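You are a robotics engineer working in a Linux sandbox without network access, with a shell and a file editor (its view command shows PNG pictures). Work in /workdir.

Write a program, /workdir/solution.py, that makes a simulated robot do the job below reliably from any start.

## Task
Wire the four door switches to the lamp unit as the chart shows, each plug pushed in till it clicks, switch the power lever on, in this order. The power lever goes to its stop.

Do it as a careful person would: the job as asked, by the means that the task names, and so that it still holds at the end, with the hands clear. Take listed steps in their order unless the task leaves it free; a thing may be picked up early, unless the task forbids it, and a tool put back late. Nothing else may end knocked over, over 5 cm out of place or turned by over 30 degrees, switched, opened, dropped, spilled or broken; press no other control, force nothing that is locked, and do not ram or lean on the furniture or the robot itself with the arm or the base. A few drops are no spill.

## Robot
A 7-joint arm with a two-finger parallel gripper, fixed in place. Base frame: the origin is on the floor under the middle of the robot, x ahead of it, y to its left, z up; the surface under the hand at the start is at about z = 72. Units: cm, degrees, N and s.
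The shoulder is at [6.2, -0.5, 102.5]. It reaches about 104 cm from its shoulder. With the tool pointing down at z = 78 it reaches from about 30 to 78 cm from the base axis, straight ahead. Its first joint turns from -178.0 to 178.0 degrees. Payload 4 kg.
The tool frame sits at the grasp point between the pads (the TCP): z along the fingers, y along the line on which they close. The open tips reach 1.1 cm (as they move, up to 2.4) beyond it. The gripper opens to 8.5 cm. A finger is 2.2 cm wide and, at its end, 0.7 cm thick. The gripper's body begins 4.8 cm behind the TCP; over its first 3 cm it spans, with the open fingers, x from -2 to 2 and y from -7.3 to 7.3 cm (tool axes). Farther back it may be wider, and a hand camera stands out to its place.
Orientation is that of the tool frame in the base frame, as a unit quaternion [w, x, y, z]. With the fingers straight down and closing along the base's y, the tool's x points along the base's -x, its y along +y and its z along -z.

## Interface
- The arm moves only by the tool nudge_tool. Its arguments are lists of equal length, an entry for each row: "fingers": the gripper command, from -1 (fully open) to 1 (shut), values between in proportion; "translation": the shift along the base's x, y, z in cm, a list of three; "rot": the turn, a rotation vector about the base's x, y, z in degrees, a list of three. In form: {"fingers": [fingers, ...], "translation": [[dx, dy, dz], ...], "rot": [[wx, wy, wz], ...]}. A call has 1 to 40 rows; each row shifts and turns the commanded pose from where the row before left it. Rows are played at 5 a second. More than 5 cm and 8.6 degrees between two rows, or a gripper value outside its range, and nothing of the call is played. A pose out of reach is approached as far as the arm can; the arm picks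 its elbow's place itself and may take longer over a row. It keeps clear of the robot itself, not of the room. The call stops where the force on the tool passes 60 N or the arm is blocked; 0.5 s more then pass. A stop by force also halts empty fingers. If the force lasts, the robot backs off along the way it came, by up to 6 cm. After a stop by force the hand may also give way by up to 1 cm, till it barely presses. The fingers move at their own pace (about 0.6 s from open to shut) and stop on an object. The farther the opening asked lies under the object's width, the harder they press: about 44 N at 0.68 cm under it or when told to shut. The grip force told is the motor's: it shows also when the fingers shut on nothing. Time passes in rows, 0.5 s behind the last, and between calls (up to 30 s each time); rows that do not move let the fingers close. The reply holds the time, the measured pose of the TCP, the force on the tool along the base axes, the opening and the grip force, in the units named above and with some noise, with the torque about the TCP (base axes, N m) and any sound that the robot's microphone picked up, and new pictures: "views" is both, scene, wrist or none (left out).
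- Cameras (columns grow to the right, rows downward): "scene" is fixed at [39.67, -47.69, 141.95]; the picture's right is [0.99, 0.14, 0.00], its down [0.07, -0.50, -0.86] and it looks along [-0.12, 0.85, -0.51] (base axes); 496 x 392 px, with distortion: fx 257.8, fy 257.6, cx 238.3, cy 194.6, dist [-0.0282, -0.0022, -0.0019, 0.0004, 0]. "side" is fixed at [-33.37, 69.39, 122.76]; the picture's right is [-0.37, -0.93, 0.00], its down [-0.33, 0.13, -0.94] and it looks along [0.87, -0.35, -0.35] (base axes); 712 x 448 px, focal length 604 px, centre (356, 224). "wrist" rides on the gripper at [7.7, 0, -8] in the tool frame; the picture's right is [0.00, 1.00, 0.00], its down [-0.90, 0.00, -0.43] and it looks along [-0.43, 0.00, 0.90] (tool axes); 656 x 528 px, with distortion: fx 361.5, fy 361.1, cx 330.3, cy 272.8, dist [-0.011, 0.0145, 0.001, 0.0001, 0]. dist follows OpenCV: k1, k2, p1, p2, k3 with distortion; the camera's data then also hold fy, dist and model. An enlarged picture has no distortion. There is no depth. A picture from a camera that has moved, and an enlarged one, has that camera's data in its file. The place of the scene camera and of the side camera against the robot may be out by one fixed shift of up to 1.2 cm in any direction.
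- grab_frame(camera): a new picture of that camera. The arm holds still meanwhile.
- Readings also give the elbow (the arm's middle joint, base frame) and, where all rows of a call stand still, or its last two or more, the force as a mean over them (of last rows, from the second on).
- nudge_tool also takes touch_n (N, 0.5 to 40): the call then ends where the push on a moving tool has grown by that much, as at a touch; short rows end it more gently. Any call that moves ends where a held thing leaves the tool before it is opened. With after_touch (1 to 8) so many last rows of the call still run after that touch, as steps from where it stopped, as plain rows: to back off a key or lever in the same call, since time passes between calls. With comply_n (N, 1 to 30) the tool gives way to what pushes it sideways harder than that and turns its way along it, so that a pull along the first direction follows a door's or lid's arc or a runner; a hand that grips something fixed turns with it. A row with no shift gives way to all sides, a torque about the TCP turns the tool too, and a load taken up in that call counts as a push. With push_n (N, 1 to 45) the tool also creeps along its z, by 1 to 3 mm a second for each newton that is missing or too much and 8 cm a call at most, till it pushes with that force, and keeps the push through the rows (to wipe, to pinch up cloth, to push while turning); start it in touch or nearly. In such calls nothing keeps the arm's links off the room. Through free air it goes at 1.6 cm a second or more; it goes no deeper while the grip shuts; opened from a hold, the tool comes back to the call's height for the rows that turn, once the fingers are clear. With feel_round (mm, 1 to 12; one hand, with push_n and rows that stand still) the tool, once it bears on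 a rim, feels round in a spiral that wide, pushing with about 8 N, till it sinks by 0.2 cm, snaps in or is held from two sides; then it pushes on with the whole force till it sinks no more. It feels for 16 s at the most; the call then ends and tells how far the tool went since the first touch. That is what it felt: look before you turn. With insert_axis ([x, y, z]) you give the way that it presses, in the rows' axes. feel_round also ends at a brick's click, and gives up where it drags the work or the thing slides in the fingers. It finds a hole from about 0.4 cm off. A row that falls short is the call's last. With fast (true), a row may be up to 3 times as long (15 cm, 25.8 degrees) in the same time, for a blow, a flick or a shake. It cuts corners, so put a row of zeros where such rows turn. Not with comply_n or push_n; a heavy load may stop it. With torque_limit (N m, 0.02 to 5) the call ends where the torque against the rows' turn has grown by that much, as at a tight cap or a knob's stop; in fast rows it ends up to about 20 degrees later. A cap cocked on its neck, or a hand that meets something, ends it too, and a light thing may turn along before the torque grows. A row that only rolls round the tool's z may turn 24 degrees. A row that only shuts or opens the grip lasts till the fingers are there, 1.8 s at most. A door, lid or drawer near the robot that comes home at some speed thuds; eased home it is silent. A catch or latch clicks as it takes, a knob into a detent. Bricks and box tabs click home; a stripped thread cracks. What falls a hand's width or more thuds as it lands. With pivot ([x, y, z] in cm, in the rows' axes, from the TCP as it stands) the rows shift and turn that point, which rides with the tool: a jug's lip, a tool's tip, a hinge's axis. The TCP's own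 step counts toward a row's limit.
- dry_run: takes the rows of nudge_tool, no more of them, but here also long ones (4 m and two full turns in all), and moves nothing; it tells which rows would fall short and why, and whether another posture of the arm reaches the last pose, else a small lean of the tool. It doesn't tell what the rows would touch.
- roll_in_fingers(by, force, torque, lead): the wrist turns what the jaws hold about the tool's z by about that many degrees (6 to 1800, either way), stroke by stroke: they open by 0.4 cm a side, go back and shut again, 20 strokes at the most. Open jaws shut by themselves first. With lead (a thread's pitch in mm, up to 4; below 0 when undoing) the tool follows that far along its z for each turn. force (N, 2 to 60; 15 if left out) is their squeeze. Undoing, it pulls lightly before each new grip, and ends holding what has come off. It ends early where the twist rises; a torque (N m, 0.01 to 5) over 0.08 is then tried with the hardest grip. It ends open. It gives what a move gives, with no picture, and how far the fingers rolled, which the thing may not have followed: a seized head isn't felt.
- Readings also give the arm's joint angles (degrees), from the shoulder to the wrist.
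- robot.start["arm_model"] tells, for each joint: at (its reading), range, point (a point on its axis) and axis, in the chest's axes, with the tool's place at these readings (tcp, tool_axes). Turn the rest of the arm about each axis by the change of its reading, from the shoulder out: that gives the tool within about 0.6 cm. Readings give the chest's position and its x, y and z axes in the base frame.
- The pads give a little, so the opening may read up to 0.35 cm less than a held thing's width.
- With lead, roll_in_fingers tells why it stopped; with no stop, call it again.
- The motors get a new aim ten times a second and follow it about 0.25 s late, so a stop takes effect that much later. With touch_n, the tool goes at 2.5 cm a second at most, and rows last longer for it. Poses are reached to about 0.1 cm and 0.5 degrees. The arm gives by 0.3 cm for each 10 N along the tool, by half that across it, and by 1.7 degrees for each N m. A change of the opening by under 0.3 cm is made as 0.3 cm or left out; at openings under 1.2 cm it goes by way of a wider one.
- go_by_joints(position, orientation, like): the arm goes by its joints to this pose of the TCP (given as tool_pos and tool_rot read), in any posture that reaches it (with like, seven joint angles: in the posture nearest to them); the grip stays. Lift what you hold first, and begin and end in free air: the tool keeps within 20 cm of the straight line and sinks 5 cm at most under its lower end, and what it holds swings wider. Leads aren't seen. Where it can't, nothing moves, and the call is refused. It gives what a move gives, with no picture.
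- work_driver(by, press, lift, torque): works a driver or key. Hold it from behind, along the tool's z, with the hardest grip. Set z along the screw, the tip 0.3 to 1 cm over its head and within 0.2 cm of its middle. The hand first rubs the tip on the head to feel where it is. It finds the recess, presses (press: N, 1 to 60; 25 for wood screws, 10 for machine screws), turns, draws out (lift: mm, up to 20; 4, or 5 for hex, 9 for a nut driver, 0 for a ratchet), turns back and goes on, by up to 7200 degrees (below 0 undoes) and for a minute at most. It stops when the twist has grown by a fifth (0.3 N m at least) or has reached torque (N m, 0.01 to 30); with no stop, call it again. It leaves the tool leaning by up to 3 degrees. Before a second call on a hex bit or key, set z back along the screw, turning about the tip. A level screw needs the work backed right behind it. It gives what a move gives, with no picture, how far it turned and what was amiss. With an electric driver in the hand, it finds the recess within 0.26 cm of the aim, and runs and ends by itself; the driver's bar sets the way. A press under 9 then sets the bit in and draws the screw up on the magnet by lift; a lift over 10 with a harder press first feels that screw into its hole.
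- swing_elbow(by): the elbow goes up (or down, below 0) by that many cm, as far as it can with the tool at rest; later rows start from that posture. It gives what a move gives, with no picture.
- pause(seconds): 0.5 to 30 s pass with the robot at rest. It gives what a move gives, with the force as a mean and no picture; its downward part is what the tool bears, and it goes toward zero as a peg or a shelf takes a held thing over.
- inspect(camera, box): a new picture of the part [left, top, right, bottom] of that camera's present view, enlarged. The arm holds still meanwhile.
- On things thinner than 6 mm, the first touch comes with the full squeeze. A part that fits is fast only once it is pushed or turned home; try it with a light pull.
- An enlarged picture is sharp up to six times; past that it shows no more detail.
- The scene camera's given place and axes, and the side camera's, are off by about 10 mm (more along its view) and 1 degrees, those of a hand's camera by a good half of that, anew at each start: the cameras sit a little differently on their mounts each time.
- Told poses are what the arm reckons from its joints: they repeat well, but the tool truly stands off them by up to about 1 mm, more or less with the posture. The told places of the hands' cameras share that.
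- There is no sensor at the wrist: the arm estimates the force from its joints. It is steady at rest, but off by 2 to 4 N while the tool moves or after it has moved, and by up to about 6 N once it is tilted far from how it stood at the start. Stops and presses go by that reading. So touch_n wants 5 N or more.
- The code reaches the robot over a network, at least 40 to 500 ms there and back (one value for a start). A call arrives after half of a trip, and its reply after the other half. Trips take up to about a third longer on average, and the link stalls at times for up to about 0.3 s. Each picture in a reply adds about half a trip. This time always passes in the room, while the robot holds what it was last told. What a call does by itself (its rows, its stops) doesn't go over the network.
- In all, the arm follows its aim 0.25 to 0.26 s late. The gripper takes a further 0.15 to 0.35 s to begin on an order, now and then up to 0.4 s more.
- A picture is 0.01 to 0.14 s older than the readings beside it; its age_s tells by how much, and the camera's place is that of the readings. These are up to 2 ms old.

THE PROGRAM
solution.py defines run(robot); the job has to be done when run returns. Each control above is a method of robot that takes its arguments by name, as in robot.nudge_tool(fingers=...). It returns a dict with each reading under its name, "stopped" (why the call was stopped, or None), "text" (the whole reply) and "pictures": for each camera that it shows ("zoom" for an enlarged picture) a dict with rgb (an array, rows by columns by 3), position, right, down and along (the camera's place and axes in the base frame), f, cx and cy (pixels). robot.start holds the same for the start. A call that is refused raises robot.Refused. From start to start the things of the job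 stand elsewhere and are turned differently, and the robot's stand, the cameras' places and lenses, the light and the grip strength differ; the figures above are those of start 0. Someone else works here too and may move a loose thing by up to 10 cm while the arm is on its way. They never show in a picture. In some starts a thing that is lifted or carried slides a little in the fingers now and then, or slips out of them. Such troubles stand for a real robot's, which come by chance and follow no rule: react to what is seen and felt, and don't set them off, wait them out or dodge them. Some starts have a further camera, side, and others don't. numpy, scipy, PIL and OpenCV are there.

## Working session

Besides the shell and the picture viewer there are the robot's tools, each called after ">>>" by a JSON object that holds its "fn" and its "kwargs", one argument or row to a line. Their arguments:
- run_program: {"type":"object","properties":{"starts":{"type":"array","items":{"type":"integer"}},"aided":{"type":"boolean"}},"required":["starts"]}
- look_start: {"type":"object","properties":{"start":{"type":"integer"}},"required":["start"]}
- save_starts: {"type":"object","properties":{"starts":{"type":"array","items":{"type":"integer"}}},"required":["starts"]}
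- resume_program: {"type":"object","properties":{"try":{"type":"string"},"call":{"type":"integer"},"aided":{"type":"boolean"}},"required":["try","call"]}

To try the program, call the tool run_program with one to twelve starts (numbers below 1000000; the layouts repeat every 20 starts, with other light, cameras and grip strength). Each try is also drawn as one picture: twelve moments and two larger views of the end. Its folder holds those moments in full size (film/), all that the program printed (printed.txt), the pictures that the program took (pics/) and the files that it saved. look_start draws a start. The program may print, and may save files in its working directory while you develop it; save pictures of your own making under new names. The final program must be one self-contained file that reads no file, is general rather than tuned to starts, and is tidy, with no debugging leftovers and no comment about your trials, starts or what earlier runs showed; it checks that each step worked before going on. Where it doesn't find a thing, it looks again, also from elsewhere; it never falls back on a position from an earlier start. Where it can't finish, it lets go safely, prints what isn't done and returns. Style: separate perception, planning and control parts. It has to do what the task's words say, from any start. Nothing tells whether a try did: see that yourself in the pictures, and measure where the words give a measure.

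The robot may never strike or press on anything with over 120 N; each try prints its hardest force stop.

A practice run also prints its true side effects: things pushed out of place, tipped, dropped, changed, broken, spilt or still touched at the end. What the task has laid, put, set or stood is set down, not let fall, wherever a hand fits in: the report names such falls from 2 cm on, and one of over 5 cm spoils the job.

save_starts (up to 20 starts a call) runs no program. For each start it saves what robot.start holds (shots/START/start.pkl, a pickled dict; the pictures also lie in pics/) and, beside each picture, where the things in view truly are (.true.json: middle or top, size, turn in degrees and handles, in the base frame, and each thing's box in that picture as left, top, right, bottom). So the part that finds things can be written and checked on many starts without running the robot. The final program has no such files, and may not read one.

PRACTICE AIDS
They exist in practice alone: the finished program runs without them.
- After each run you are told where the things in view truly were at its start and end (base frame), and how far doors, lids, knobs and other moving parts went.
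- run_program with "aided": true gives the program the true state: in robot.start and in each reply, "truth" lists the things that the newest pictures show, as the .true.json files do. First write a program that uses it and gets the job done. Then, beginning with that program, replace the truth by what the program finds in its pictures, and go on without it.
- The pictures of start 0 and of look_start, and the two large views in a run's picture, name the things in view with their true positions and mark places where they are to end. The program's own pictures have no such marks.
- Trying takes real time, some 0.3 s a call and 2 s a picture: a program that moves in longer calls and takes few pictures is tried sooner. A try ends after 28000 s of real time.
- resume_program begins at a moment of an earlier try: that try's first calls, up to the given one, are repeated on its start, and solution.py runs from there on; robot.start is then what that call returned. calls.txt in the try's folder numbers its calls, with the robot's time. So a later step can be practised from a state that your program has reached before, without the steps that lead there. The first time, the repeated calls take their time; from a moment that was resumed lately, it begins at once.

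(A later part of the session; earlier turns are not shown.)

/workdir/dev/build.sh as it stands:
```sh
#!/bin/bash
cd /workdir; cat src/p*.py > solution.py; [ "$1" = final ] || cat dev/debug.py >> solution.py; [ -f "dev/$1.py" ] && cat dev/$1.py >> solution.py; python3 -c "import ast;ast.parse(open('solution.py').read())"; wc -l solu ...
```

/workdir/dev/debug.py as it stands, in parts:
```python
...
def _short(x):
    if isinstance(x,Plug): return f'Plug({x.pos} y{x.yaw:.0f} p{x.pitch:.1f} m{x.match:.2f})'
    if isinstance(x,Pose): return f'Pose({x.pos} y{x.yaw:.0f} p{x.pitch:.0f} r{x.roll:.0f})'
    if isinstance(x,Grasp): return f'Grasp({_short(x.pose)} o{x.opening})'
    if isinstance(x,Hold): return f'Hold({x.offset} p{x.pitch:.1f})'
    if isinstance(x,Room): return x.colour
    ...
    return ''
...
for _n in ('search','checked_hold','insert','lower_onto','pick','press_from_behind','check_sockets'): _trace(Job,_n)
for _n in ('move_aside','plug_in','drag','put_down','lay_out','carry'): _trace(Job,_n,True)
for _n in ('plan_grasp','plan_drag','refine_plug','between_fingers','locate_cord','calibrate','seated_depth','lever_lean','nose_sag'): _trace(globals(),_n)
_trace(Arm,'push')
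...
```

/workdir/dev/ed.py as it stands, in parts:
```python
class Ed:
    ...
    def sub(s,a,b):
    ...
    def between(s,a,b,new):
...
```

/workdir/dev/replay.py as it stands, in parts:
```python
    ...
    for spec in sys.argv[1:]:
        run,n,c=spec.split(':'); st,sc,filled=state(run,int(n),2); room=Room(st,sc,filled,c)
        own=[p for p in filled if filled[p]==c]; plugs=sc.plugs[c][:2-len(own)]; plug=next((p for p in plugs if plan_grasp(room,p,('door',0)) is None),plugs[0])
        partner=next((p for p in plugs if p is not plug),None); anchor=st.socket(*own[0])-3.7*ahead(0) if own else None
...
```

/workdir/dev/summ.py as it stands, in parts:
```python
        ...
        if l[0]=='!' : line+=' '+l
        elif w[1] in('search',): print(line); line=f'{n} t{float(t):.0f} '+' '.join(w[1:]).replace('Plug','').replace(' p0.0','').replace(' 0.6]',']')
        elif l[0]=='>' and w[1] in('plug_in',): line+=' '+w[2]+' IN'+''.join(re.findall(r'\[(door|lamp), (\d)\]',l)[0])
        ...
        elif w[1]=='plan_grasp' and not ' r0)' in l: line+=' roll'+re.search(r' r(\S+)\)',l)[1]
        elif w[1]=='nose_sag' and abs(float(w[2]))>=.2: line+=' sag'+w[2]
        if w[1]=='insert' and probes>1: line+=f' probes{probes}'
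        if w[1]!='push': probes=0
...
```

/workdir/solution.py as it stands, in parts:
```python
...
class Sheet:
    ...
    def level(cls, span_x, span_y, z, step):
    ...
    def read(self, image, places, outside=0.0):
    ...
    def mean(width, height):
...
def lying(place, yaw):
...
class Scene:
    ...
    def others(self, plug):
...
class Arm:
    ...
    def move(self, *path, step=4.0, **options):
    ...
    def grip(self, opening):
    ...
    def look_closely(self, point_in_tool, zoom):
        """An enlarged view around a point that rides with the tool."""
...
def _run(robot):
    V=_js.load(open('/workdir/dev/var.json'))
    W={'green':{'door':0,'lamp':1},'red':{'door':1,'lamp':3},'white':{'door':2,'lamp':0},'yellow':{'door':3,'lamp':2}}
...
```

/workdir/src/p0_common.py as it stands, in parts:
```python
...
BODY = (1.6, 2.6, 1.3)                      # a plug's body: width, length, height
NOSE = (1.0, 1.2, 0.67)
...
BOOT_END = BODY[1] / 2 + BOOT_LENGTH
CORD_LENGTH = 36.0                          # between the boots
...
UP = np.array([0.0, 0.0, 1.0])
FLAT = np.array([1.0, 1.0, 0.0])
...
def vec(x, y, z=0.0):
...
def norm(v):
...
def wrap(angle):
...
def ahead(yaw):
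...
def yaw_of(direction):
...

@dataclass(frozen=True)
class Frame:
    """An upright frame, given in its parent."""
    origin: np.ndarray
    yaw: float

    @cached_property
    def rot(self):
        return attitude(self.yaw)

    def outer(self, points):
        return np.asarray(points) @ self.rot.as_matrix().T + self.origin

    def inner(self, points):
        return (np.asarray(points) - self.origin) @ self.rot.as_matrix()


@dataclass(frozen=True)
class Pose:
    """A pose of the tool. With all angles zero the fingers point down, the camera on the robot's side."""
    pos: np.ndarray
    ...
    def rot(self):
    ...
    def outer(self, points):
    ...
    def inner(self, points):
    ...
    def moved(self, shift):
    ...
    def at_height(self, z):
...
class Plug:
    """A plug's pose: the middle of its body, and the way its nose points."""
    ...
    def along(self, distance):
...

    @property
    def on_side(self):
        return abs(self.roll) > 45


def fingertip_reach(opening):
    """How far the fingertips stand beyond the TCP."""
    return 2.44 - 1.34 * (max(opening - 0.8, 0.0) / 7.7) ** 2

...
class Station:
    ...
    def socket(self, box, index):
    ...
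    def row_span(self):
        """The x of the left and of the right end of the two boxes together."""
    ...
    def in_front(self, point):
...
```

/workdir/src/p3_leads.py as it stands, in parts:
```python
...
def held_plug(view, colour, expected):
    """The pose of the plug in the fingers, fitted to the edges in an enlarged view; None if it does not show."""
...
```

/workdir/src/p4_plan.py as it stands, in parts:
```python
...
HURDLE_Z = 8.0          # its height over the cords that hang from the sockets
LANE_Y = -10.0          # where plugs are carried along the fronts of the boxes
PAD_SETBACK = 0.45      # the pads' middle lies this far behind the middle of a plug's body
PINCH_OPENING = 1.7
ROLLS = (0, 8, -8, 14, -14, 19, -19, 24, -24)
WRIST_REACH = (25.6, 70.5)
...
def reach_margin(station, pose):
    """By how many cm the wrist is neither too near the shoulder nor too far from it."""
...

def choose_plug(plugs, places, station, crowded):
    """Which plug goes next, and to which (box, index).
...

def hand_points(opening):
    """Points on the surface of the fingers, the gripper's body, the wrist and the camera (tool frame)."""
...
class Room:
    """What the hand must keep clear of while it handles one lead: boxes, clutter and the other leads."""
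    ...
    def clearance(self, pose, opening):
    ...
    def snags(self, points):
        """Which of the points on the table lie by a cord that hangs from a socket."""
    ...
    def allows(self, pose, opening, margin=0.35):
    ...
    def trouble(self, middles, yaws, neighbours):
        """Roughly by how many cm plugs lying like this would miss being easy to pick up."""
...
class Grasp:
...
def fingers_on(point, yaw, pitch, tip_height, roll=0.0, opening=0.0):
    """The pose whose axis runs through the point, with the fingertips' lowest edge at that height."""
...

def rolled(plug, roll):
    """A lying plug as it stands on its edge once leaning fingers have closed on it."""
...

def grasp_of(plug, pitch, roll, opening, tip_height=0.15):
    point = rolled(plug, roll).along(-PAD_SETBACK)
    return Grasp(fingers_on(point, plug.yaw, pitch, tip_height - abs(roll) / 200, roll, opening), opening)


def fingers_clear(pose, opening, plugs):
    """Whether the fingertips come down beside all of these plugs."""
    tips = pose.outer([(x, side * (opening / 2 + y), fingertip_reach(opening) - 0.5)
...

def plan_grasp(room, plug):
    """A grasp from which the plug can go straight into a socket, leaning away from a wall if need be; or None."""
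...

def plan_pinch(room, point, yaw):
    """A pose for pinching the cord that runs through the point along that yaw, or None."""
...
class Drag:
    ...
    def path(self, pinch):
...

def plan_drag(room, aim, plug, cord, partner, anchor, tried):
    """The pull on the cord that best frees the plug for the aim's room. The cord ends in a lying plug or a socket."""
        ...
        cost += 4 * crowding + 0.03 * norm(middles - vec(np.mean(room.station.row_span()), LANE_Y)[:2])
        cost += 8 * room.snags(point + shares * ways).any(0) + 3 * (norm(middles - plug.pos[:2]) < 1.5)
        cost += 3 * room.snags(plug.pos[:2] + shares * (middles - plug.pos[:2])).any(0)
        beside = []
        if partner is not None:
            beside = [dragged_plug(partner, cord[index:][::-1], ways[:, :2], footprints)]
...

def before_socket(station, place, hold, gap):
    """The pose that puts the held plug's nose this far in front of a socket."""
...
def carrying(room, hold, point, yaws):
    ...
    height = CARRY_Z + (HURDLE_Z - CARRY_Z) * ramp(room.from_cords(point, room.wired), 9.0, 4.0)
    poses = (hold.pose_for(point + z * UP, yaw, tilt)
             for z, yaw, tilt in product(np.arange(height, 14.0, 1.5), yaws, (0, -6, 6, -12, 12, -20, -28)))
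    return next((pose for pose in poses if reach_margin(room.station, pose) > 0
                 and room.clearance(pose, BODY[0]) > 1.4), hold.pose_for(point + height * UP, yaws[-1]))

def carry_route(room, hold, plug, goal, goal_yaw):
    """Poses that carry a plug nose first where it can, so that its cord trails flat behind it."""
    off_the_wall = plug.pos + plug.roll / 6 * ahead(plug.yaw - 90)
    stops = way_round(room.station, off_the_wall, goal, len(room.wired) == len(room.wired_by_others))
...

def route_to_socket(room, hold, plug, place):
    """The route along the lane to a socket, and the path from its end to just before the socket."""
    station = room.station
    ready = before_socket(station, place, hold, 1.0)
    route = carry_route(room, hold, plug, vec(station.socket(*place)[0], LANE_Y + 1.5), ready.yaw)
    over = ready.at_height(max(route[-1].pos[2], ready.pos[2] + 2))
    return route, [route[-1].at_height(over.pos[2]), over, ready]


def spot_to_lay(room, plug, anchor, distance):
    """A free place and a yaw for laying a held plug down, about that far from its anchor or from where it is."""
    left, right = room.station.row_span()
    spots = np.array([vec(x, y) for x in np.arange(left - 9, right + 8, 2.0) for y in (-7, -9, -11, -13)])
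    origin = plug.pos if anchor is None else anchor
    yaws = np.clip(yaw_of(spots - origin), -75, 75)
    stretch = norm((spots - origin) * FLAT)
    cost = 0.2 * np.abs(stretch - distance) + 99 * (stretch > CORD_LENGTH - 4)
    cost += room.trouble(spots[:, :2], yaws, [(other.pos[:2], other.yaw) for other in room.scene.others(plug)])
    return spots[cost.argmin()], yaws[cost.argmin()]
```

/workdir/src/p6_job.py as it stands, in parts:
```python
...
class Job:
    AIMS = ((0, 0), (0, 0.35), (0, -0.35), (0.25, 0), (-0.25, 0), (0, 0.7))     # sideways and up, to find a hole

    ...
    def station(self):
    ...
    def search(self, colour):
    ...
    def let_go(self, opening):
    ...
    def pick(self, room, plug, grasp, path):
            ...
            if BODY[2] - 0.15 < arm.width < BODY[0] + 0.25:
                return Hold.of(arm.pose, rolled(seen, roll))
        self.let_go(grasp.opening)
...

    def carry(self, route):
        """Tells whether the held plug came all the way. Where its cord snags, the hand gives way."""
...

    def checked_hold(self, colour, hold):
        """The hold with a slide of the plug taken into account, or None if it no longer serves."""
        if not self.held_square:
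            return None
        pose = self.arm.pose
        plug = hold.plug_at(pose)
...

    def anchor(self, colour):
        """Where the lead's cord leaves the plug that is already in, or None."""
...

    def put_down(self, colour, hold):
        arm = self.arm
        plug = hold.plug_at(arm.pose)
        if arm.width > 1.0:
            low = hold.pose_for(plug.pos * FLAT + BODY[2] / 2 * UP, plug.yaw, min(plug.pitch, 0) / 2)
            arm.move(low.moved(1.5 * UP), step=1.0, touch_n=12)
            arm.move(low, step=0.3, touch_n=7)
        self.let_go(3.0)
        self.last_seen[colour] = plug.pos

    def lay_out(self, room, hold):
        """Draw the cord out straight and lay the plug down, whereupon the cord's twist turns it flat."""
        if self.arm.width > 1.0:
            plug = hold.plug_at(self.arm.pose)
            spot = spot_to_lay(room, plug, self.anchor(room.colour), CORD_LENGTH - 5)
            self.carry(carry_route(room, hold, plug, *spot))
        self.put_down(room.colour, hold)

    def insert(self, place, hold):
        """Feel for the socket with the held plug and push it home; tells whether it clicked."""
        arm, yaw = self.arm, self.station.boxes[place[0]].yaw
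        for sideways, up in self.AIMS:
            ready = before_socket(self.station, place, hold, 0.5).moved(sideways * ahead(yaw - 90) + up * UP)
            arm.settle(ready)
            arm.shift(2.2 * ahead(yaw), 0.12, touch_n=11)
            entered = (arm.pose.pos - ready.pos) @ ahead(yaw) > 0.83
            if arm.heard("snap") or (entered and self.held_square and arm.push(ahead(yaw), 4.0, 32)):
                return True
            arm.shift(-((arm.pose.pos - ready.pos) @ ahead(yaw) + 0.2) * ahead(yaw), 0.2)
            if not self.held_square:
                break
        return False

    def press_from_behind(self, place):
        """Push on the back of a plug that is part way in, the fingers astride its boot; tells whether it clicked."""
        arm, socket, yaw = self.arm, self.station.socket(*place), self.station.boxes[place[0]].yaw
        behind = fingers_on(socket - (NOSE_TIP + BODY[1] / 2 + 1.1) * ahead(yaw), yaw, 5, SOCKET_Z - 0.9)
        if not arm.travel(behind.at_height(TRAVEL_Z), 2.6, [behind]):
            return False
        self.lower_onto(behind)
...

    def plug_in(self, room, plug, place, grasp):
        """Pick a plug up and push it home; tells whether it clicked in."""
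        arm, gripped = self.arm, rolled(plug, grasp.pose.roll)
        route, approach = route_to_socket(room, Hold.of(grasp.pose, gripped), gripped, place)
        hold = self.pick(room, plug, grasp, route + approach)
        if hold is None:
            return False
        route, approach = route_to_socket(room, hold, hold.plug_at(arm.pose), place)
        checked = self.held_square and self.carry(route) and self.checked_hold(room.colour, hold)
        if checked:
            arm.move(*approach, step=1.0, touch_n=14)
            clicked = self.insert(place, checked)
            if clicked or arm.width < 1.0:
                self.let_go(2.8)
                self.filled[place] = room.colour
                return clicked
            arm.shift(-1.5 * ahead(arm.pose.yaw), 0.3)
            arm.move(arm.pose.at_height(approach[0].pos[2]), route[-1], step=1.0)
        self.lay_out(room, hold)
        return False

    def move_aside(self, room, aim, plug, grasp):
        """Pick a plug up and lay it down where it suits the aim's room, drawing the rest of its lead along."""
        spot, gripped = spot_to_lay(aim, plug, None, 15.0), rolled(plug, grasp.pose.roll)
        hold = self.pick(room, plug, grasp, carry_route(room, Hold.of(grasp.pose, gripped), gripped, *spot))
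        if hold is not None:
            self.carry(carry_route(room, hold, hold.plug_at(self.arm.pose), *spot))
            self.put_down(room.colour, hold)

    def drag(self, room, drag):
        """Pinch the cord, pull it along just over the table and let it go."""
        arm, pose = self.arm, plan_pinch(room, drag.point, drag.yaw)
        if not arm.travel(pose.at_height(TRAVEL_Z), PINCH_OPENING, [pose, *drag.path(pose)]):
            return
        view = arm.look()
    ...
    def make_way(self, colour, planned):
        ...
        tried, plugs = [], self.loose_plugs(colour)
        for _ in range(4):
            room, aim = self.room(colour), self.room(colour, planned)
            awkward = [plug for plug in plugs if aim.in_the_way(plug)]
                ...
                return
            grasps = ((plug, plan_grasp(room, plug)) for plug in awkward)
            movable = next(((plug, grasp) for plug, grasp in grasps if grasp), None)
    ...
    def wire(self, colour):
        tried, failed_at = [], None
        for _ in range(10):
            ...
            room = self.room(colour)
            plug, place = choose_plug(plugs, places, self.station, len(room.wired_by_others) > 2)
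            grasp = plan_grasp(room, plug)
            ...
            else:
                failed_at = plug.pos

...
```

View /tmp/a.png

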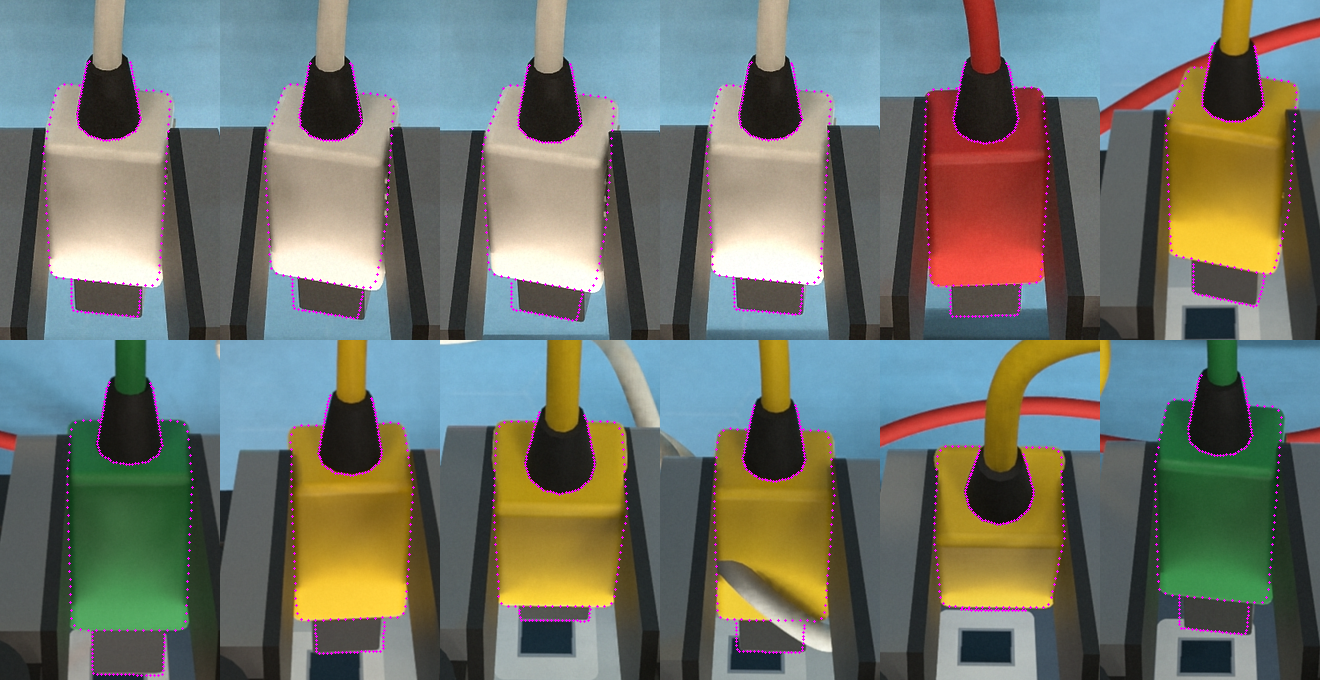

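```bash
cd /workdir; cat > /tmp/edit6.py <<'EOF'
import sys; sys.path.insert(0,'/workdir/dev')
from ed import Ed
e=Ed('src/p0_common.py')
e.between('''
    @property
    def on_side(self)''','''

def fingertip_reach''','')
e=Ed('src/p4_plan.py')
e.sub("ROLLS = (0, 8, -8, 14, -14, 19, -19, 24, -24)","ROLLS = (0, 8, -8, 14, -14, 20, -20)")
e.between('def rolled(','def fingers_clear(','''def grasp_of(plug, pitch, roll, opening, tip_height=0.15):
    """Leaning fingers take a plug by its top edge on one side and low down on the other, and leave it unturned."""
    point = plug.along(-PAD_SETBACK) + abs(roll) / 90 * UP
    return Grasp(fingers_on(point, plug.yaw, pitch, tip_height - abs(roll) / 200, roll, opening), opening)


''')
e.between('def plan_grasp(','def plan_pinch(','''def plan_grasp(room, plug, rolls=ROLLS):
    """A grasp from which the plug can go straight into a socket, leaning away from a wall if need be; or None."""
    for roll, pitch, opening in product(rolls, (10, 15, 5, 20, 25, 0), (3.0, 2.3)):
        grasp = grasp_of(plug, pitch, roll, opening)
        hold = Hold.of(grasp.pose, plug)
        if (abs(roll) * opening < 50 and fingers_clear(grasp.pose, opening, room.scene.others(plug))
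                and room.allows(grasp.pose, opening)
                and all(reach_margin(room.station, before_socket(room.station, place, hold, 1.0)) > 0
                        for place in room.places)):
            return grasp
    return None


''')
e.sub("abs(roll) * opening < 50","(opening < 2.5 or abs(roll) < 10)")
e.between('@dataclass(frozen=True)\nclass Hold','def before_socket(','''@dataclass(frozen=True)
class Hold:
    """How a plug sits in the hand: its middle in the tool frame, and the tool's lean at which it is level."""
    offset: np.ndarray
    pitch: float
    roll: float

    @classmethod
    def of(cls, pose, plug):
        return cls(pose.inner(plug.pos) * vec(1, 0, 1), pose.pitch - plug.pitch, pose.roll - plug.roll)

    def plug_at(self, pose):
        return Plug(pose.outer(self.offset), pose.yaw, pose.pitch - self.pitch, pose.roll - self.roll)

    def pose_for(self, middle, yaw, tilt=0.0, upright=False):
        pose = Pose(np.zeros(3), yaw, self.pitch + tilt, 0.0 if upright else self.roll)
        return replace(pose, pos=middle - pose.outer(self.offset))


''')
e.sub("poses = (hold.pose_for(point + z * UP, yaw, tilt)","poses = (hold.pose_for(point + z * UP, yaw, tilt, upright=True)")
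e.sub('''    return next((pose for pose in poses if reach_margin(room.station, pose) > 0
                 and room.clearance(pose, BODY[0]) > 1.4), hold.pose_for(point + height * UP, yaws[-1]))''','''    return next((pose for pose in poses if reach_margin(room.station, pose) > 0 and room.clearance(pose, BODY[0]) > 1.4),
                hold.pose_for(point + HURDLE_Z * UP, yaws[-1], upright=True))''')
e.sub("off_the_wall = plug.pos + plug.roll / 6 * ahead(plug.yaw - 90)","off_the_wall = plug.pos + (plug.roll + hold.roll) / 6 * ahead(plug.yaw - 90)")
e.between('def route_to_socket(',None,'''def route_to_socket(room, hold, plug, place):
    """The route along the lane to the front of a socket."""
    goal = vec(room.station.socket(*place)[0], LANE_Y + 1.5)
    return carry_route(room, hold, plug, goal, room.station.boxes[place[0]].yaw)


def approach_to(station, place, hold, start):
    """The path from the end of the route to just before the socket."""
    ready = before_socket(station, place, hold, 1.0)
    over = ready.at_height(max(start.pos[2], ready.pos[2] + 2))
    return [start.at_height(over.pos[2]), over, ready]


def spots_to_lay(room, plug, anchor, distance):
    """Free places with yaws for laying a held plug down about that far away, the best first."""
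    left, right = room.station.row_span()
    x, y, turn = (grid.ravel() for grid in np.meshgrid(np.arange(left - 10, right + 9, 1.5), np.arange(-14.5, -5, 1.5),
                                                       np.arange(-90, 91, 30)))
    spots, yaws = np.stack([x, y, 0 * x], -1), plug.yaw + turn
    cost = room.trouble(spots[:, :2], yaws, [(other.pos[:2], other.yaw) for other in room.scene.others(plug)])
    cost += 0.15 * np.abs(norm((spots - plug.pos) * FLAT) - distance) + 0.006 * np.abs(turn)
    if anchor is not None:
        cord = (spots - BOOT_END * ahead(yaws) - anchor) * FLAT
        cost += 99 * (norm(cord) > CORD_LENGTH - 5) + 0.006 * np.abs(wrap(yaws - yaw_of(cord)))
    return [(spots[index], yaws[index]) for index in np.argsort(cost)[:300]]


def plan_turn_over(room, plug, anchor):
    """For a plug on its side: a leaning grasp, and a route that ends leaning the other way; or None."""
    grasps = [grasp for grasp in (plan_grasp(room, plug, [roll]) for roll in (20, -20)) if grasp]
    for (spot, yaw), grasp in product(spots_to_lay(room, plug, anchor, 0.0), grasps):
        release = fingers_on(spot + UP, yaw, grasp.pose.pitch, 0.1, -1.6 * grasp.pose.roll, 2.0)
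        if room.allows(release, grasp.opening, 0.6):
            return grasp, carry_route(room, Hold.of(grasp.pose, plug), plug, spot, yaw) + [release.moved(2 * UP)], release
    return None
''')
e.sub("cost += 8 * room.snags(point + shares * ways).any(0) + 3 * (norm(middles - plug.pos[:2]) < 1.5)",
      "cost += 8 * room.snags(point + shares * ways).any(0) + 99 * (norm(middles - plug.pos[:2]) < 1.5)")
e.sub('''        beside = []
        if partner''','''        for start in [point, plug.pos] + ([] if partner is None else [partner.pos]):
            cost += 8 * (room.scene.sheet.read(room.low, start + shares * (point + ways - start), 99.0) < 1.5).any(0)
        beside = []
        if partner''')
e.between('def choose_plug(','def hand_points(','''def choices(plugs, places, station, crowded):
    """The plugs in the order of choice, each with the (box, index) that it should go to.

    The plug on the sockets' side leads, so that the other one is not twisted off its flat side.
    It goes to the far socket and draws the other after it, but only along a free lane.
    """
    def travel(plug, place):
        return abs(station.socket(*place)[0] - plug.pos[0])

    def socket_for(plug):
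        nearest, *_, farthest = sorted(2 * places, key=lambda place: travel(plug, place))
        return nearest if crowded or (plug.pos[1] > -4 and not station.in_front(plug.pos)) else farthest

    if len(plugs) == len(places) == 2:
        rightwards = ahead(np.mean([plug.yaw for plug in plugs]) - 90)
        pairs = zip(sorted(plugs, key=lambda plug: plug.pos @ rightwards),
                    sorted(places, key=lambda place: station.socket(*place)[0]))
        plugs = [plug for plug, _ in sorted(pairs, key=lambda pair: -travel(*pair))]
    return [(plug, socket_for(plug)) for plug in plugs]


''')

e=Ed('src/p6_job.py')
e.sub("return Hold.of(arm.pose, rolled(seen, roll))","return Hold.of(arm.pose, seen)")
e.between('    @property\n    def held_square','    def carry(','''    @property
    def holding(self):
        return self.arm.width > BODY[2] - 0.3

''')
e.between('    def checked_hold(','    def anchor(','''    def checked_hold(self, room, hold, place):
        """The hold as a close look shows it, or None if the plug cannot go into the socket from it."""
        pose = self.arm.pose
        seen = self.holding and held_plug(self.arm.look_closely(hold.offset, 2.6), room.colour, hold.plug_at(pose))
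        if not seen:
            return None
        hold = Hold.of(pose, seen)
        home = before_socket(self.station, place, hold, -NOSE[1])
        return hold if reach_margin(self.station, home) > -1 and room.clearance(home, BODY[0]) > 0.05 else None

''')
e.between('    def put_down(','    def insert(','''    def put_down(self, colour, hold):
        arm = self.arm
        plug = hold.plug_at(arm.pose)
        if self.holding:
            low = hold.pose_for(plug.pos * FLAT + BODY[2] / 2 * UP, plug.yaw, min(plug.pitch, 0) / 2, upright=True)
            arm.move(low.moved(1.5 * UP), step=1.0, touch_n=12)
            arm.move(low, step=0.3, touch_n=7)
        self.let_go(3.0)
        self.last_seen[colour] = plug.pos

    def lay_aside(self, room, hold, aim, distance):
        """Lay the held plug down about that far away, where it will be easy to pick up in the aim's room."""
        if self.holding:
            plug = hold.plug_at(self.arm.pose)
            spot = spots_to_lay(aim, plug, self.anchor(room.colour), distance)[0]
            self.carry(carry_route(room, hold, plug, *spot))
        self.put_down(room.colour, hold)

    def turn_over(self, room, hold):
        """Tip a plug that has been gripped on its side onto its flat face."""
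        arm = self.arm
        plug = lying(hold.plug_at(arm.pose).pos, arm.pose.yaw)
        plan = plan_turn_over(room, plug, self.anchor(room.colour))
        if plan is None:
            self.lay_aside(room, hold, room, 6.0)
            return
        grasp, route, release = plan
        self.let_go(grasp.opening)
        hold = self.pick(room, plug, grasp, route + [release])
        if hold is not None and self.carry(route):
            arm.move(release, step=0.25, touch_n=7)
            arm.grip(grasp.opening)
            arm.move(arm.pose.moved(arm.pose.rot.apply(-3 * UP)), step=0.5)
            self.let_go(grasp.opening)
            self.last_seen[room.colour] = release.pos
        elif hold is not None:
            self.put_down(room.colour, hold)

''')
e.sub("(entered and self.held_square and arm.push","(entered and self.holding and arm.push")
e.sub('''            if not self.held_square:
                break
        return False''','''            if not self.holding:
                break
        return False''')
e.between('    def plug_in(','    def drag(','''    def plug_in(self, room, plug, place, grasp):
        """Pick a plug up and push it home; tells whether it clicked in."""
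        arm, hold = self.arm, Hold.of(grasp.pose, plug)
        route = route_to_socket(room, hold, plug, place)
        hold = self.pick(room, plug, grasp, route + approach_to(self.station, place, hold, route[-1]))
        if hold is None:
            return False
        if arm.width < BODY[0] - 0.09:
            self.turn_over(room, hold)
            return False
        route = route_to_socket(room, hold, hold.plug_at(arm.pose), place)
        for _ in range(2):
            checked = self.carry(route) and self.checked_hold(room, hold, place)
            if not checked:
                break
            hold, approach = checked, approach_to(self.station, place, checked, arm.pose)
            arm.move(*approach, step=1.0, touch_n=14)
            clicked = self.insert(place, hold)
            if clicked or not self.holding:
                self.let_go(2.8)
                self.filled[place] = room.colour
                return clicked
            route = [*approach[::-1], route[-1]]
        self.lay_aside(room, hold, room, 4.0)
        return False

    def move_aside(self, room, aim, plug, grasp):
        """Pick a plug up and lay it down where it suits the aim's room, drawing the rest of its lead along."""
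        spot = spots_to_lay(aim, plug, None, 15.0)[0]
        hold = self.pick(room, plug, grasp, carry_route(room, Hold.of(grasp.pose, plug), plug, *spot))
        if hold is not None:
            self.lay_aside(room, hold, aim, 15.0)

''')
e.sub("AIMS = ((0, 0), (0, 0.35), (0, -0.35), (0.25, 0), (-0.25, 0), (0, 0.7))","AIMS = ((0, 0), (0, 0.25), (0.25, -0.1), (-0.25, -0.1))")
e.sub('''        for _ in range(4):
            room, aim = self.room''','''        for attempt in range(4):
            room, aim = self.room''')
e.sub("grasps = ((plug, plan_grasp(room, plug)) for plug in awkward)","grasps = ((plug, plan_grasp(room, plug)) for plug in awkward + (plugs if attempt == 0 else []))")
e.between('            plug, place = choose_plug(','                slack =','''            options = [(plug, place, plan_grasp(room, plug))
                       for plug, place in choices(plugs, places, self.station, len(room.wired_by_others) > 2)]
            plug, place, grasp = next((option for option in options if option[2]), options[0])
            if grasp is None or sum(norm(plug.pos - failure) < 1.0 for failure in failures) > 1:
                self.free(colour, plug, plugs, tried)
                failures = []
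            elif self.plug_in(room, plug, place, grasp):
''')
e.sub("tried, failed_at = [], None","tried, failures = [], []"); e.sub("failed_at = plug.pos","failures.append(plug.pos)")
e=Ed('dev/debug.py'); e.sub("'nose_sag')","'held_plug','plan_turn_over')"); e.sub("'lay_out'","'lay_aside','turn_over'"); e.sub("p{x.pitch:.1f} m{x.match:.2f})","p{x.pitch:.1f} r{x.roll:.0f} m{x.match:.2f})"); e.sub("Hold({x.offset} p{x.pitch:.1f})","Hold({x.offset} p{x.pitch:.1f} r{x.roll:.0f})")
e=Ed('dev/summ.py'); e.s=e.s.replace("'lay_out'","'lay_aside','turn_over'"); e.sub(".replace(' p0.0','')",".replace(' p0.0 r0','')")
e.between("        elif w[1]=='nose_sag'","        if w[1]=='insert'","        elif w[1]=='held_plug' and max(abs(float(re.search(' '+k+r'(\\S+)',l[12:])[1])) for k in 'pr')>3: line+=' held'+re.search(r' (p\\S+ r\\S+)',l[12:])[1].replace(' ','')\n")
e=Ed('dev/replay.py'); e.sub("Room(st,sc,filled,c)","Room(st,sc,filled,c,[])"); e.sub("plan_grasp(room,p,('door',0))","plan_grasp(room,p)"); e.sub("plan_drag(room,","plan_drag(room,room,")
EOF
python3 /tmp/edit6.py; dev/build.sh final; python3 -m pyflakes solution.py 2>&1 | head
cat > dev/exp.py <<'EOF'
job.last_seen['white']=vec(3,-12)
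job.wire('white')
EOF
echo '{"run":"019_start44","n":124,"filled":[["white",["door",2]]]}' > dev/var.json; dev/build.sh e3
```

```text
1912 solution.py
python3.13: No module named pyflakes
2002 solution.py
```

>>> {"fn": "resume_program", "kwargs": {
  "try": "019_start44",
  "call": 124,
  "aided": true
}}

```text
start 44: the program ran to its end; ended at 921 s after 266 calls; force stops 0; side effects: none; picture: runs/021_start44/film.png
truly, at the start (base frame, cm): green test lead middle [45.4, 29.0, 72.2]; green plug middle [53.6, 38.0, 72.6], turned -62.0 degrees; green plug middle [55.8, 34.0, 72.6], turned -62.0 degrees; red test lead middle [29.9, 51.4, 72.2]; red plug middle [20.2, 56.6, 72.6], turned 67.0 degrees; red plug middle [22.0, 60.8, 72.6], turned 67.0 degrees; white test lead middle [30.3, 39.1, 72.2]; white plug middle [39.2, 31.2, 72.6], turned -143.0 degrees; white plug middle [35.6, 28.4, 72.6], turned -143.0 degrees; yellow test lead middle [16.8, 67.6, 72.2]; yellow plug middle [22.6, 78.1, 72.6], turned -40.0 degrees; yellow plug middle [26.1, 75.1, 72.6], turned -40.0 degrees; power lever middle [43.5, 44.5, 81.1], turned to -22.0 degrees (shut -22.0, open 22.0)
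truly, at the end (base frame, cm): green test lead middle [45.4, 29.0, 72.2]; green plug middle [55.8, 34.0, 72.6], turned -62.0 degrees; red test lead middle [6.5, 55.7, 72.2]; red plug middle [11.4, 63.2, 72.7], turned -41.0 degrees; red plug middle [15.7, 65.8, 72.6], turned -29.0 degrees; white test lead middle [25.9, 46.4, 74.4]; white plug middle [27.8, 56.1, 76.2], turned -45.0 degrees; white plug middle [33.6, 33.8, 72.6], turned 18.0 degrees; yellow test lead middle [15.1, 69.4, 72.2]; yellow plug middle [22.6, 78.1, 72.6], turned -40.0 degrees; yellow plug middle [26.0, 75.0, 72.6], turned -52.0 degrees; power lever middle [43.5, 44.5, 81.1], turned to -22.0 degrees (shut -22.0, open 22.0); scrap tray middle [60.8, 24.0, 74.0], turned -45.0 degrees; wiring chart middle [52.5, 77.2, 85.3], turned -41.0 degrees; round mirror knob middle [5.3, 66.8, 72.8], turned -45.0 degrees
truly, parts that move: power lever turns from -22 (shut) to 22 (open) degrees: -22 at the start, -22 to -22 on the way, -22 at the end
real 259 cpu 22
```

```bash
cd /workdir && ls && ls runs | tail -5 && wc -l src/*.py && python3 dev/summ.py 021_start44 | cut -c1-220 | head -40
```

```text
dev
pics
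runs
shots
solution.py
src
start0
018_start21
019_start42
019_start44
020_start44
021_start44
  193 src/p0_common.py
  143 src/p1_view.py
  220 src/p2_station.py
  323 src/p3_leads.py
  466 src/p4_plan.py
  168 src/p5_arm.py
  399 src/p6_job.py
 1912 total
##### 021_start44

3 t297 search [([2.6 -12.2] y-104 m0.9)] white INlamp0 turn_over@9 roll20 roll-20 J@14 plug_in:NO@26
28 t373 search [([2.8 -13.4] y-104 m0.9)] white INlamp0 turn_over@34 roll20 roll-20 J@39 plug_in:NO@51
53 t435 search [([2.8 -13.4] y-104 m0.9)] white INlamp0 turn_over@59 roll20 roll-20 J@64 plug_in:NO@76
78 t498 search [([2.8 -13.4] y-104 m0.9)] white Drag([-1.2 -12.6 0.] y83 by [-3.9 0.6 0.]) ! DRY row_2,_3,_4,_5,_6,_7,_8,_9_(row_2:_joint_6,_7_at_its J@83
96 t556 search [([-0.7 -12.4] y-112 m0.9)] white INlamp0 turn_over@102 roll20 roll-20 J@107 plug_in:NO@119
121 t635 search [([-0.0 -13.0] y-112 m0.9)] white INlamp0 turn_over@127 roll20 roll-20 plug_in:NO@141
143 t687 search [([0.1 -13.3] y-112 m0.9)] white INlamp0 turn_over@149 roll20 roll-20 plug_in:NO@163
165 t738 search [([0.1 -13.7] y-116 m0.9)] white Drag([-5.0 -11.5 0.] y69 by [-3.9 0.6 0.]) J@170
183 t789 search [([-1.3 -12.8] y-112 m0.9)] white INlamp0 turn_over@189 roll20 roll-20 J@194 plug_in:NO@206
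208 t873 search [([-1.2 -13.1] y-112 m0.9)] white INlamp0 turn_over@214 roll20 roll-20 plug_in:NO@228
```

```bash
cd /workdir && cat src/p0_common.py src/p1_view.py
```

```text
"""Wire four door switches to a lamp unit as the chart shows, then switch the power on.

Lengths are in cm, angles in degrees, forces in N. The work is done in the bench frame: its
origin is on the table under the middle of the lamp unit's front, x to the right, y away from
the robot, z up. A yaw is counted from +y, anticlockwise.
"""
from dataclasses import dataclass, field, replace
from functools import cached_property
from itertools import combinations, product

import cv2
import numpy as np
from scipy.ndimage import map_coordinates
from scipy.optimize import least_squares, linear_sum_assignment
from scipy.spatial.transform import Rotation as Rot

# ======================================================================================
# The parts' sizes, and geometry
# ======================================================================================

COLOURS = ("white", "red", "yellow", "green")
TABLE_Z = 72.0                              # rough height of the table in the base frame

BOX_SIZE = (16.8, 8.0, 7.2)                 # both boxes: width, depth, height
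SOCKET_X = np.array([-6.0, -2.0, 2.0, 6.0])
SOCKET_Z = 4.2
LAMP_ROW = (6.5, 7.6)                       # y and z of the four lamps on the lamp unit
SWITCH_ROW = (4.2, 8.0)                     # y and z of the four switches on the door box
LEVER_PIVOT = np.array([0.0, 2.33, 7.4])
FITTINGS_TOP = 10.3                         # top of the lever and of the plungers

BODY = (1.6, 2.6, 1.3)                      # a plug's body: width, length, height
NOSE = (1.0, 1.2, 0.67)
BOOT_LENGTH = 0.85
NOSE_TIP = BODY[1] / 2 + NOSE[1]            # from the middle of the body
BOOT_END = BODY[1] / 2 + BOOT_LENGTH
CORD_LENGTH = 36.0                          # between the boots
CORD_RADIUS = 0.22

CAMERA_PLACE = np.array([7.7, 0.0, -8.05])  # in the tool frame
CAMERA_AXIS = np.array([-0.429, 0.0, 0.9033])
SHOULDER = np.array([6.0, 0.0, 102.5])      # in the base frame
TOOL_LENGTH = 31.0                          # from the wrist's centre to the TCP

UP = np.array([0.0, 0.0, 1.0])
FLAT = np.array([1.0, 1.0, 0.0])
FINGERS_DOWN = Rot.from_euler("ZY", [90, 180], degrees=True)


class GiveUp(Exception):
    """The job cannot go on."""


def vec(x, y, z=0.0):
    return np.array([x, y, z], float)


def norm(v):
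    return np.linalg.norm(v, axis=-1)


def wrap(angle):
    return (angle + 180.0) % 360.0 - 180.0


def ahead(yaw):
    a = np.radians(yaw)
    return np.stack([-np.sin(a), np.cos(a), 0.0 * a], -1)


def yaw_of(direction):
    direction = np.asarray(direction)
    return np.degrees(np.arctan2(-direction[..., 0], direction[..., 1]))


def ramp(value, zero, one):
    return np.clip((value - zero) / (one - zero), 0.0, 1.0)


def attitude(yaw=0.0, pitch=0.0, roll=0.0):
    """Turn about z, then lean about the thing's own y (roll) and x (pitch, nose up)."""
    return Rot.from_euler("ZYX", [yaw, roll, pitch], degrees=True)


def corners(low, high):
    return np.array(list(product(*zip(low, high))), float)


@dataclass(frozen=True)
class Frame:
    """An upright frame, given in its parent."""
    origin: np.ndarray
    yaw: float

    @cached_property
    def rot(self):
        return attitude(self.yaw)

    def outer(self, points):
        return np.asarray(points) @ self.rot.as_matrix().T + self.origin

    def inner(self, points):
        return (np.asarray(points) - self.origin) @ self.rot.as_matrix()


@dataclass(frozen=True)
class Pose:
    """A pose of the tool. With all angles zero the fingers point down, the camera on the robot's side."""
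    pos: np.ndarray
    yaw: float = 0.0
    pitch: float = 0.0
    roll: float = 0.0

    @cached_property
    def rot(self):
        return attitude(self.yaw, self.pitch, self.roll) * FINGERS_DOWN

    def outer(self, points):
        return np.asarray(points) @ self.rot.as_matrix().T + self.pos

    def inner(self, points):
        return (np.asarray(points) - self.pos) @ self.rot.as_matrix()

    def moved(self, shift):
        return replace(self, pos=self.pos + shift)

    def at_height(self, z):
        return replace(self, pos=vec(self.pos[0], self.pos[1], z))


@dataclass(frozen=True)
class Plug:
    """A plug's pose: the middle of its body, and the way its nose points."""
    pos: np.ndarray
    yaw: float = 0.0
    pitch: float = 0.0
    roll: float = 0.0
    match: float = 0.0

    @cached_property
    def axes(self):
        return attitude(self.yaw, self.pitch, self.roll).as_matrix()

    def along(self, distance):
        return self.pos + np.multiply.outer(distance, self.axes[:, 1])


def fingertip_reach(opening):
    """How far the fingertips stand beyond the TCP."""
    return 2.44 - 1.34 * (max(opening - 0.8, 0.0) / 7.7) ** 2


def finger_outline(opening):
    """One finger and its linkage as rows of (half-width in x, inner y, outer y, z), from the tip back."""
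    y, tip = opening / 2, fingertip_reach(opening)
    return np.array([(1.1, y, y + 0.7, tip), (1.1, y, y + 1.4, tip - 1.8), (1.35, y, y + 1.6, tip - 3.7),
                     (1.95, y, y + 3.0, tip - 4.5), (1.95, y, y + 3.3, tip - 5.4),
                     (2.0, 0.0, 6.6 + opening / 12, -6.6), (2.0, 0.0, 6.6 + opening / 12, -7.8)])


@dataclass
class Station:
    """Where the fixed things stand. The boxes' frames are given in the bench frame."""
    frame: Frame
    boxes: dict = field(default_factory=dict)
    edge: float = 0.0                       # y of the table's front edge
    mount: np.ndarray = field(default_factory=lambda: np.zeros(6))   # the hand camera's mounting error

    def socket(self, box, index):
        return self.boxes[box].outer(vec(SOCKET_X[index], 0.0, SOCKET_Z))

    def solids(self):
        """The boxes and their fittings as (low, high) corners."""
        width, depth, height = BOX_SIZE
        solids = []
        for name, box in self.boxes.items():
            half = 2.2 if name == "lamp" else 7.2
            for low, high in (((-width / 2, 0, 0), (width / 2, depth, height)),
                              ((-half, 1.4, height), (half, 4.4, FITTINGS_TOP))):
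                points = box.outer(corners(low, high))
                solids.append((points.min(0), points.max(0)))
        return solids

    def row_span(self):
        """The x of the left and of the right end of the two boxes together."""
        xs = [box.origin[0] for box in self.boxes.values()]
        return min(xs) - BOX_SIZE[0] / 2, max(xs) + BOX_SIZE[0] / 2

    def in_front(self, point):
        left, right = self.row_span()
        return left < point[0] < right and point[1] < 0


# ======================================================================================
# Perception: pictures
# ======================================================================================

def colour_maps(rgb):
    """How much each pixel looks like the table, like each lead, orange or black (0 to 1), and how light it is."""
    image = cv2.GaussianBlur(rgb.astype(np.float32) / 255.0, (0, 0), 0.7)
    hue, sat, val = cv2.split(cv2.cvtColor(image, cv2.COLOR_RGB2HSV))

    def hue_near(middle, half, soft):
        return ramp(np.abs(wrap(hue - middle)), half + soft, half)

    blue = (np.abs(hue - 202) < 14) & (sat > 0.33) & (val > 0.35)
    val = val / (np.median(val[blue]) if blue.mean() > 0.02 else 0.7)
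    lit = ramp(val, 0.12, 0.22)
    return {
        "light": val,
        "table": hue_near(202, 14, 8) * ramp(sat, 0.24, 0.34) * ramp(val, 0.3, 0.45),
        "red": hue_near(356, 15, 6) * ramp(sat, 0.25, 0.45) * lit,
        "orange": hue_near(26, 9, 4) * ramp(sat, 0.45, 0.6) * lit,
        "yellow": hue_near(52, 15, 5) * ramp(sat, 0.33, 0.55) * lit,
        "green": hue_near(135, 28, 14) * ramp(sat, 0.25, 0.42) * lit,
        "white": ramp(sat, 0.36, 0.22) * ramp(val, 0.55, 0.8),
        "black": ramp(val, 0.75, 0.55) * np.maximum(ramp(sat, 0.45, 0.3), ramp(val, 0.3, 0.2)),
    }


@dataclass(frozen=True)
class Shot:
    """A picture of the hand camera as it came, with the hand's place in the base frame."""
    picture: dict
    tool_pos: np.ndarray
    tool_rot: Rot
    opening: float


class View:
    """A shot with its camera placed in the bench frame."""

    def __init__(self, shot, station):
        self.shot, self.station = shot, station
        picture = shot.picture
        self.rgb = picture["rgb"]
        self.size = np.array(self.rgb.shape[1::-1])
        told = Rot.from_matrix(np.array([picture["right"], picture["down"], picture["along"]], float).T)
        self.pos = station.frame.inner(np.asarray(picture["position"]) + told.apply(station.mount[:3]))
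        self.axes = (station.frame.rot.inv() * told * Rot.from_rotvec(station.mount[3:])).as_matrix()
        self.focal = np.array([picture["f"], picture.get("fy", picture["f"])], float)
        self.centre = np.array([picture["cx"], picture["cy"]], float)
        self.dist = np.array(picture.get("dist", np.zeros(5)), float)

    @cached_property
    def maps(self):
        return colour_maps(self.rgb)

    @cached_property
    def grey(self):
        return cv2.cvtColor(self.rgb, cv2.COLOR_RGB2GRAY).astype(np.float32)

    def project(self, points):
        local = (np.asarray(points) - self.pos) @ self.axes
        depth = np.maximum(local[..., 2], 0.3)
        x, y = local[..., 0] / depth, local[..., 1] / depth
        k1, k2, p1, p2, _ = self.dist
        near = x * x + y * y < 2.5
        r2 = (x * x + y * y) * near
        gain = 1 + r2 * (k1 + r2 * k2)
        bent = np.stack([x * gain + near * (2 * p1 * x * y + p2 * (r2 + 2 * x * x)),
                         y * gain + near * (2 * p2 * x * y + p1 * (r2 + 2 * y * y))], -1)
        return bent * self.focal + self.centre

    def scale(self, point):
        """Pixels to a cm at that point."""
        return self.focal[0] / max((point - self.pos) @ self.axes[:, 2], 0.3)

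    def sample(self, image, points):
        """The image's values at a grid of points in space; zero outside of the picture."""
        pixels = self.project(points).astype(np.float32)
        return cv2.remap(image, pixels[..., 0], pixels[..., 1], cv2.INTER_LINEAR)

    def paint(self, mask, points):
        hull = cv2.convexHull(np.clip(self.project(points), -2e4, 2e4).round().astype(np.int32))
        cv2.fillConvexPoly(mask, hull, 1)

    @cached_property
    def fingers(self):
        """Mask of the pixels that the hand itself covers."""
        mask = np.zeros(self.rgb.shape[:2], np.uint8)
        outline = finger_outline(self.shot.opening)
        for side, pair in product((-1, 1), zip(outline[:-1], outline[1:])):
            local = np.concatenate([corners((-x, side * inner, z), (x, side * outer, z))
                                    for x, inner, outer, z in pair])
            self.paint(mask, self.station.frame.inner(self.shot.tool_pos + self.shot.tool_rot.apply(local)))
        return mask

    @cached_property
    def clear(self):
        """1 where neither the hand nor a box is in the picture, else 0."""
        mask = cv2.dilate(self.fingers, np.ones((21, 21), np.uint8))
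        for low, high in self.station.solids():
            self.paint(mask, corners(low, high))
        return (1 - mask).astype(np.float32)


class Sheet:
    """A grid of points on a plane, to lay pictures out on."""

    def __init__(self, origin, across, upward, span_u, span_v, step):
        self.step = step
        self.low = np.array([span_u[0], span_v[0]], float)
        u, v = np.meshgrid(np.arange(*span_u, step), np.arange(*span_v, step))
        self.points = origin + u[..., None] * across + v[..., None] * upward

    @classmethod
    def level(cls, span_x, span_y, z, step):
        return cls(vec(0, 0, z), vec(1, 0), vec(0, 1), span_x, span_y, step)

    @classmethod
    def front(cls, box, span_x, span_z, step):
        return cls(box.origin, box.rot.apply([1, 0, 0]), UP, span_x, span_z, step)

    def place(self, cells):
        """The plane's own coordinates of (column, row) pairs."""
        return self.low + np.asarray(cells) * self.step

    def read(self, image, places, outside=0.0):
        cells = (np.asarray(places)[..., :2] - self.low) / self.step
        return map_coordinates(image, [cells[..., 1], cells[..., 0]], order=1, cval=outside)

    def disc(self, diameter):
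        size = int(diameter / self.step) // 2 * 2 + 1
        return cv2.getStructuringElement(cv2.MORPH_ELLIPSE, (size, size))

    def distances(self, mask):
        """From each cell to the nearest one of the mask."""
        return np.minimum(cv2.distanceTransform((~mask).astype(np.uint8), cv2.DIST_L2, 5), 999) * self.step

    def blobs(self, mask, smallest, largest):
        _, _, stats, middles = cv2.connectedComponentsWithStats(mask.astype(np.uint8))
        areas = stats[1:, cv2.CC_STAT_AREA] * self.step ** 2
        return self.place(middles[1:][(areas >= smallest) & (areas <= largest)])
```

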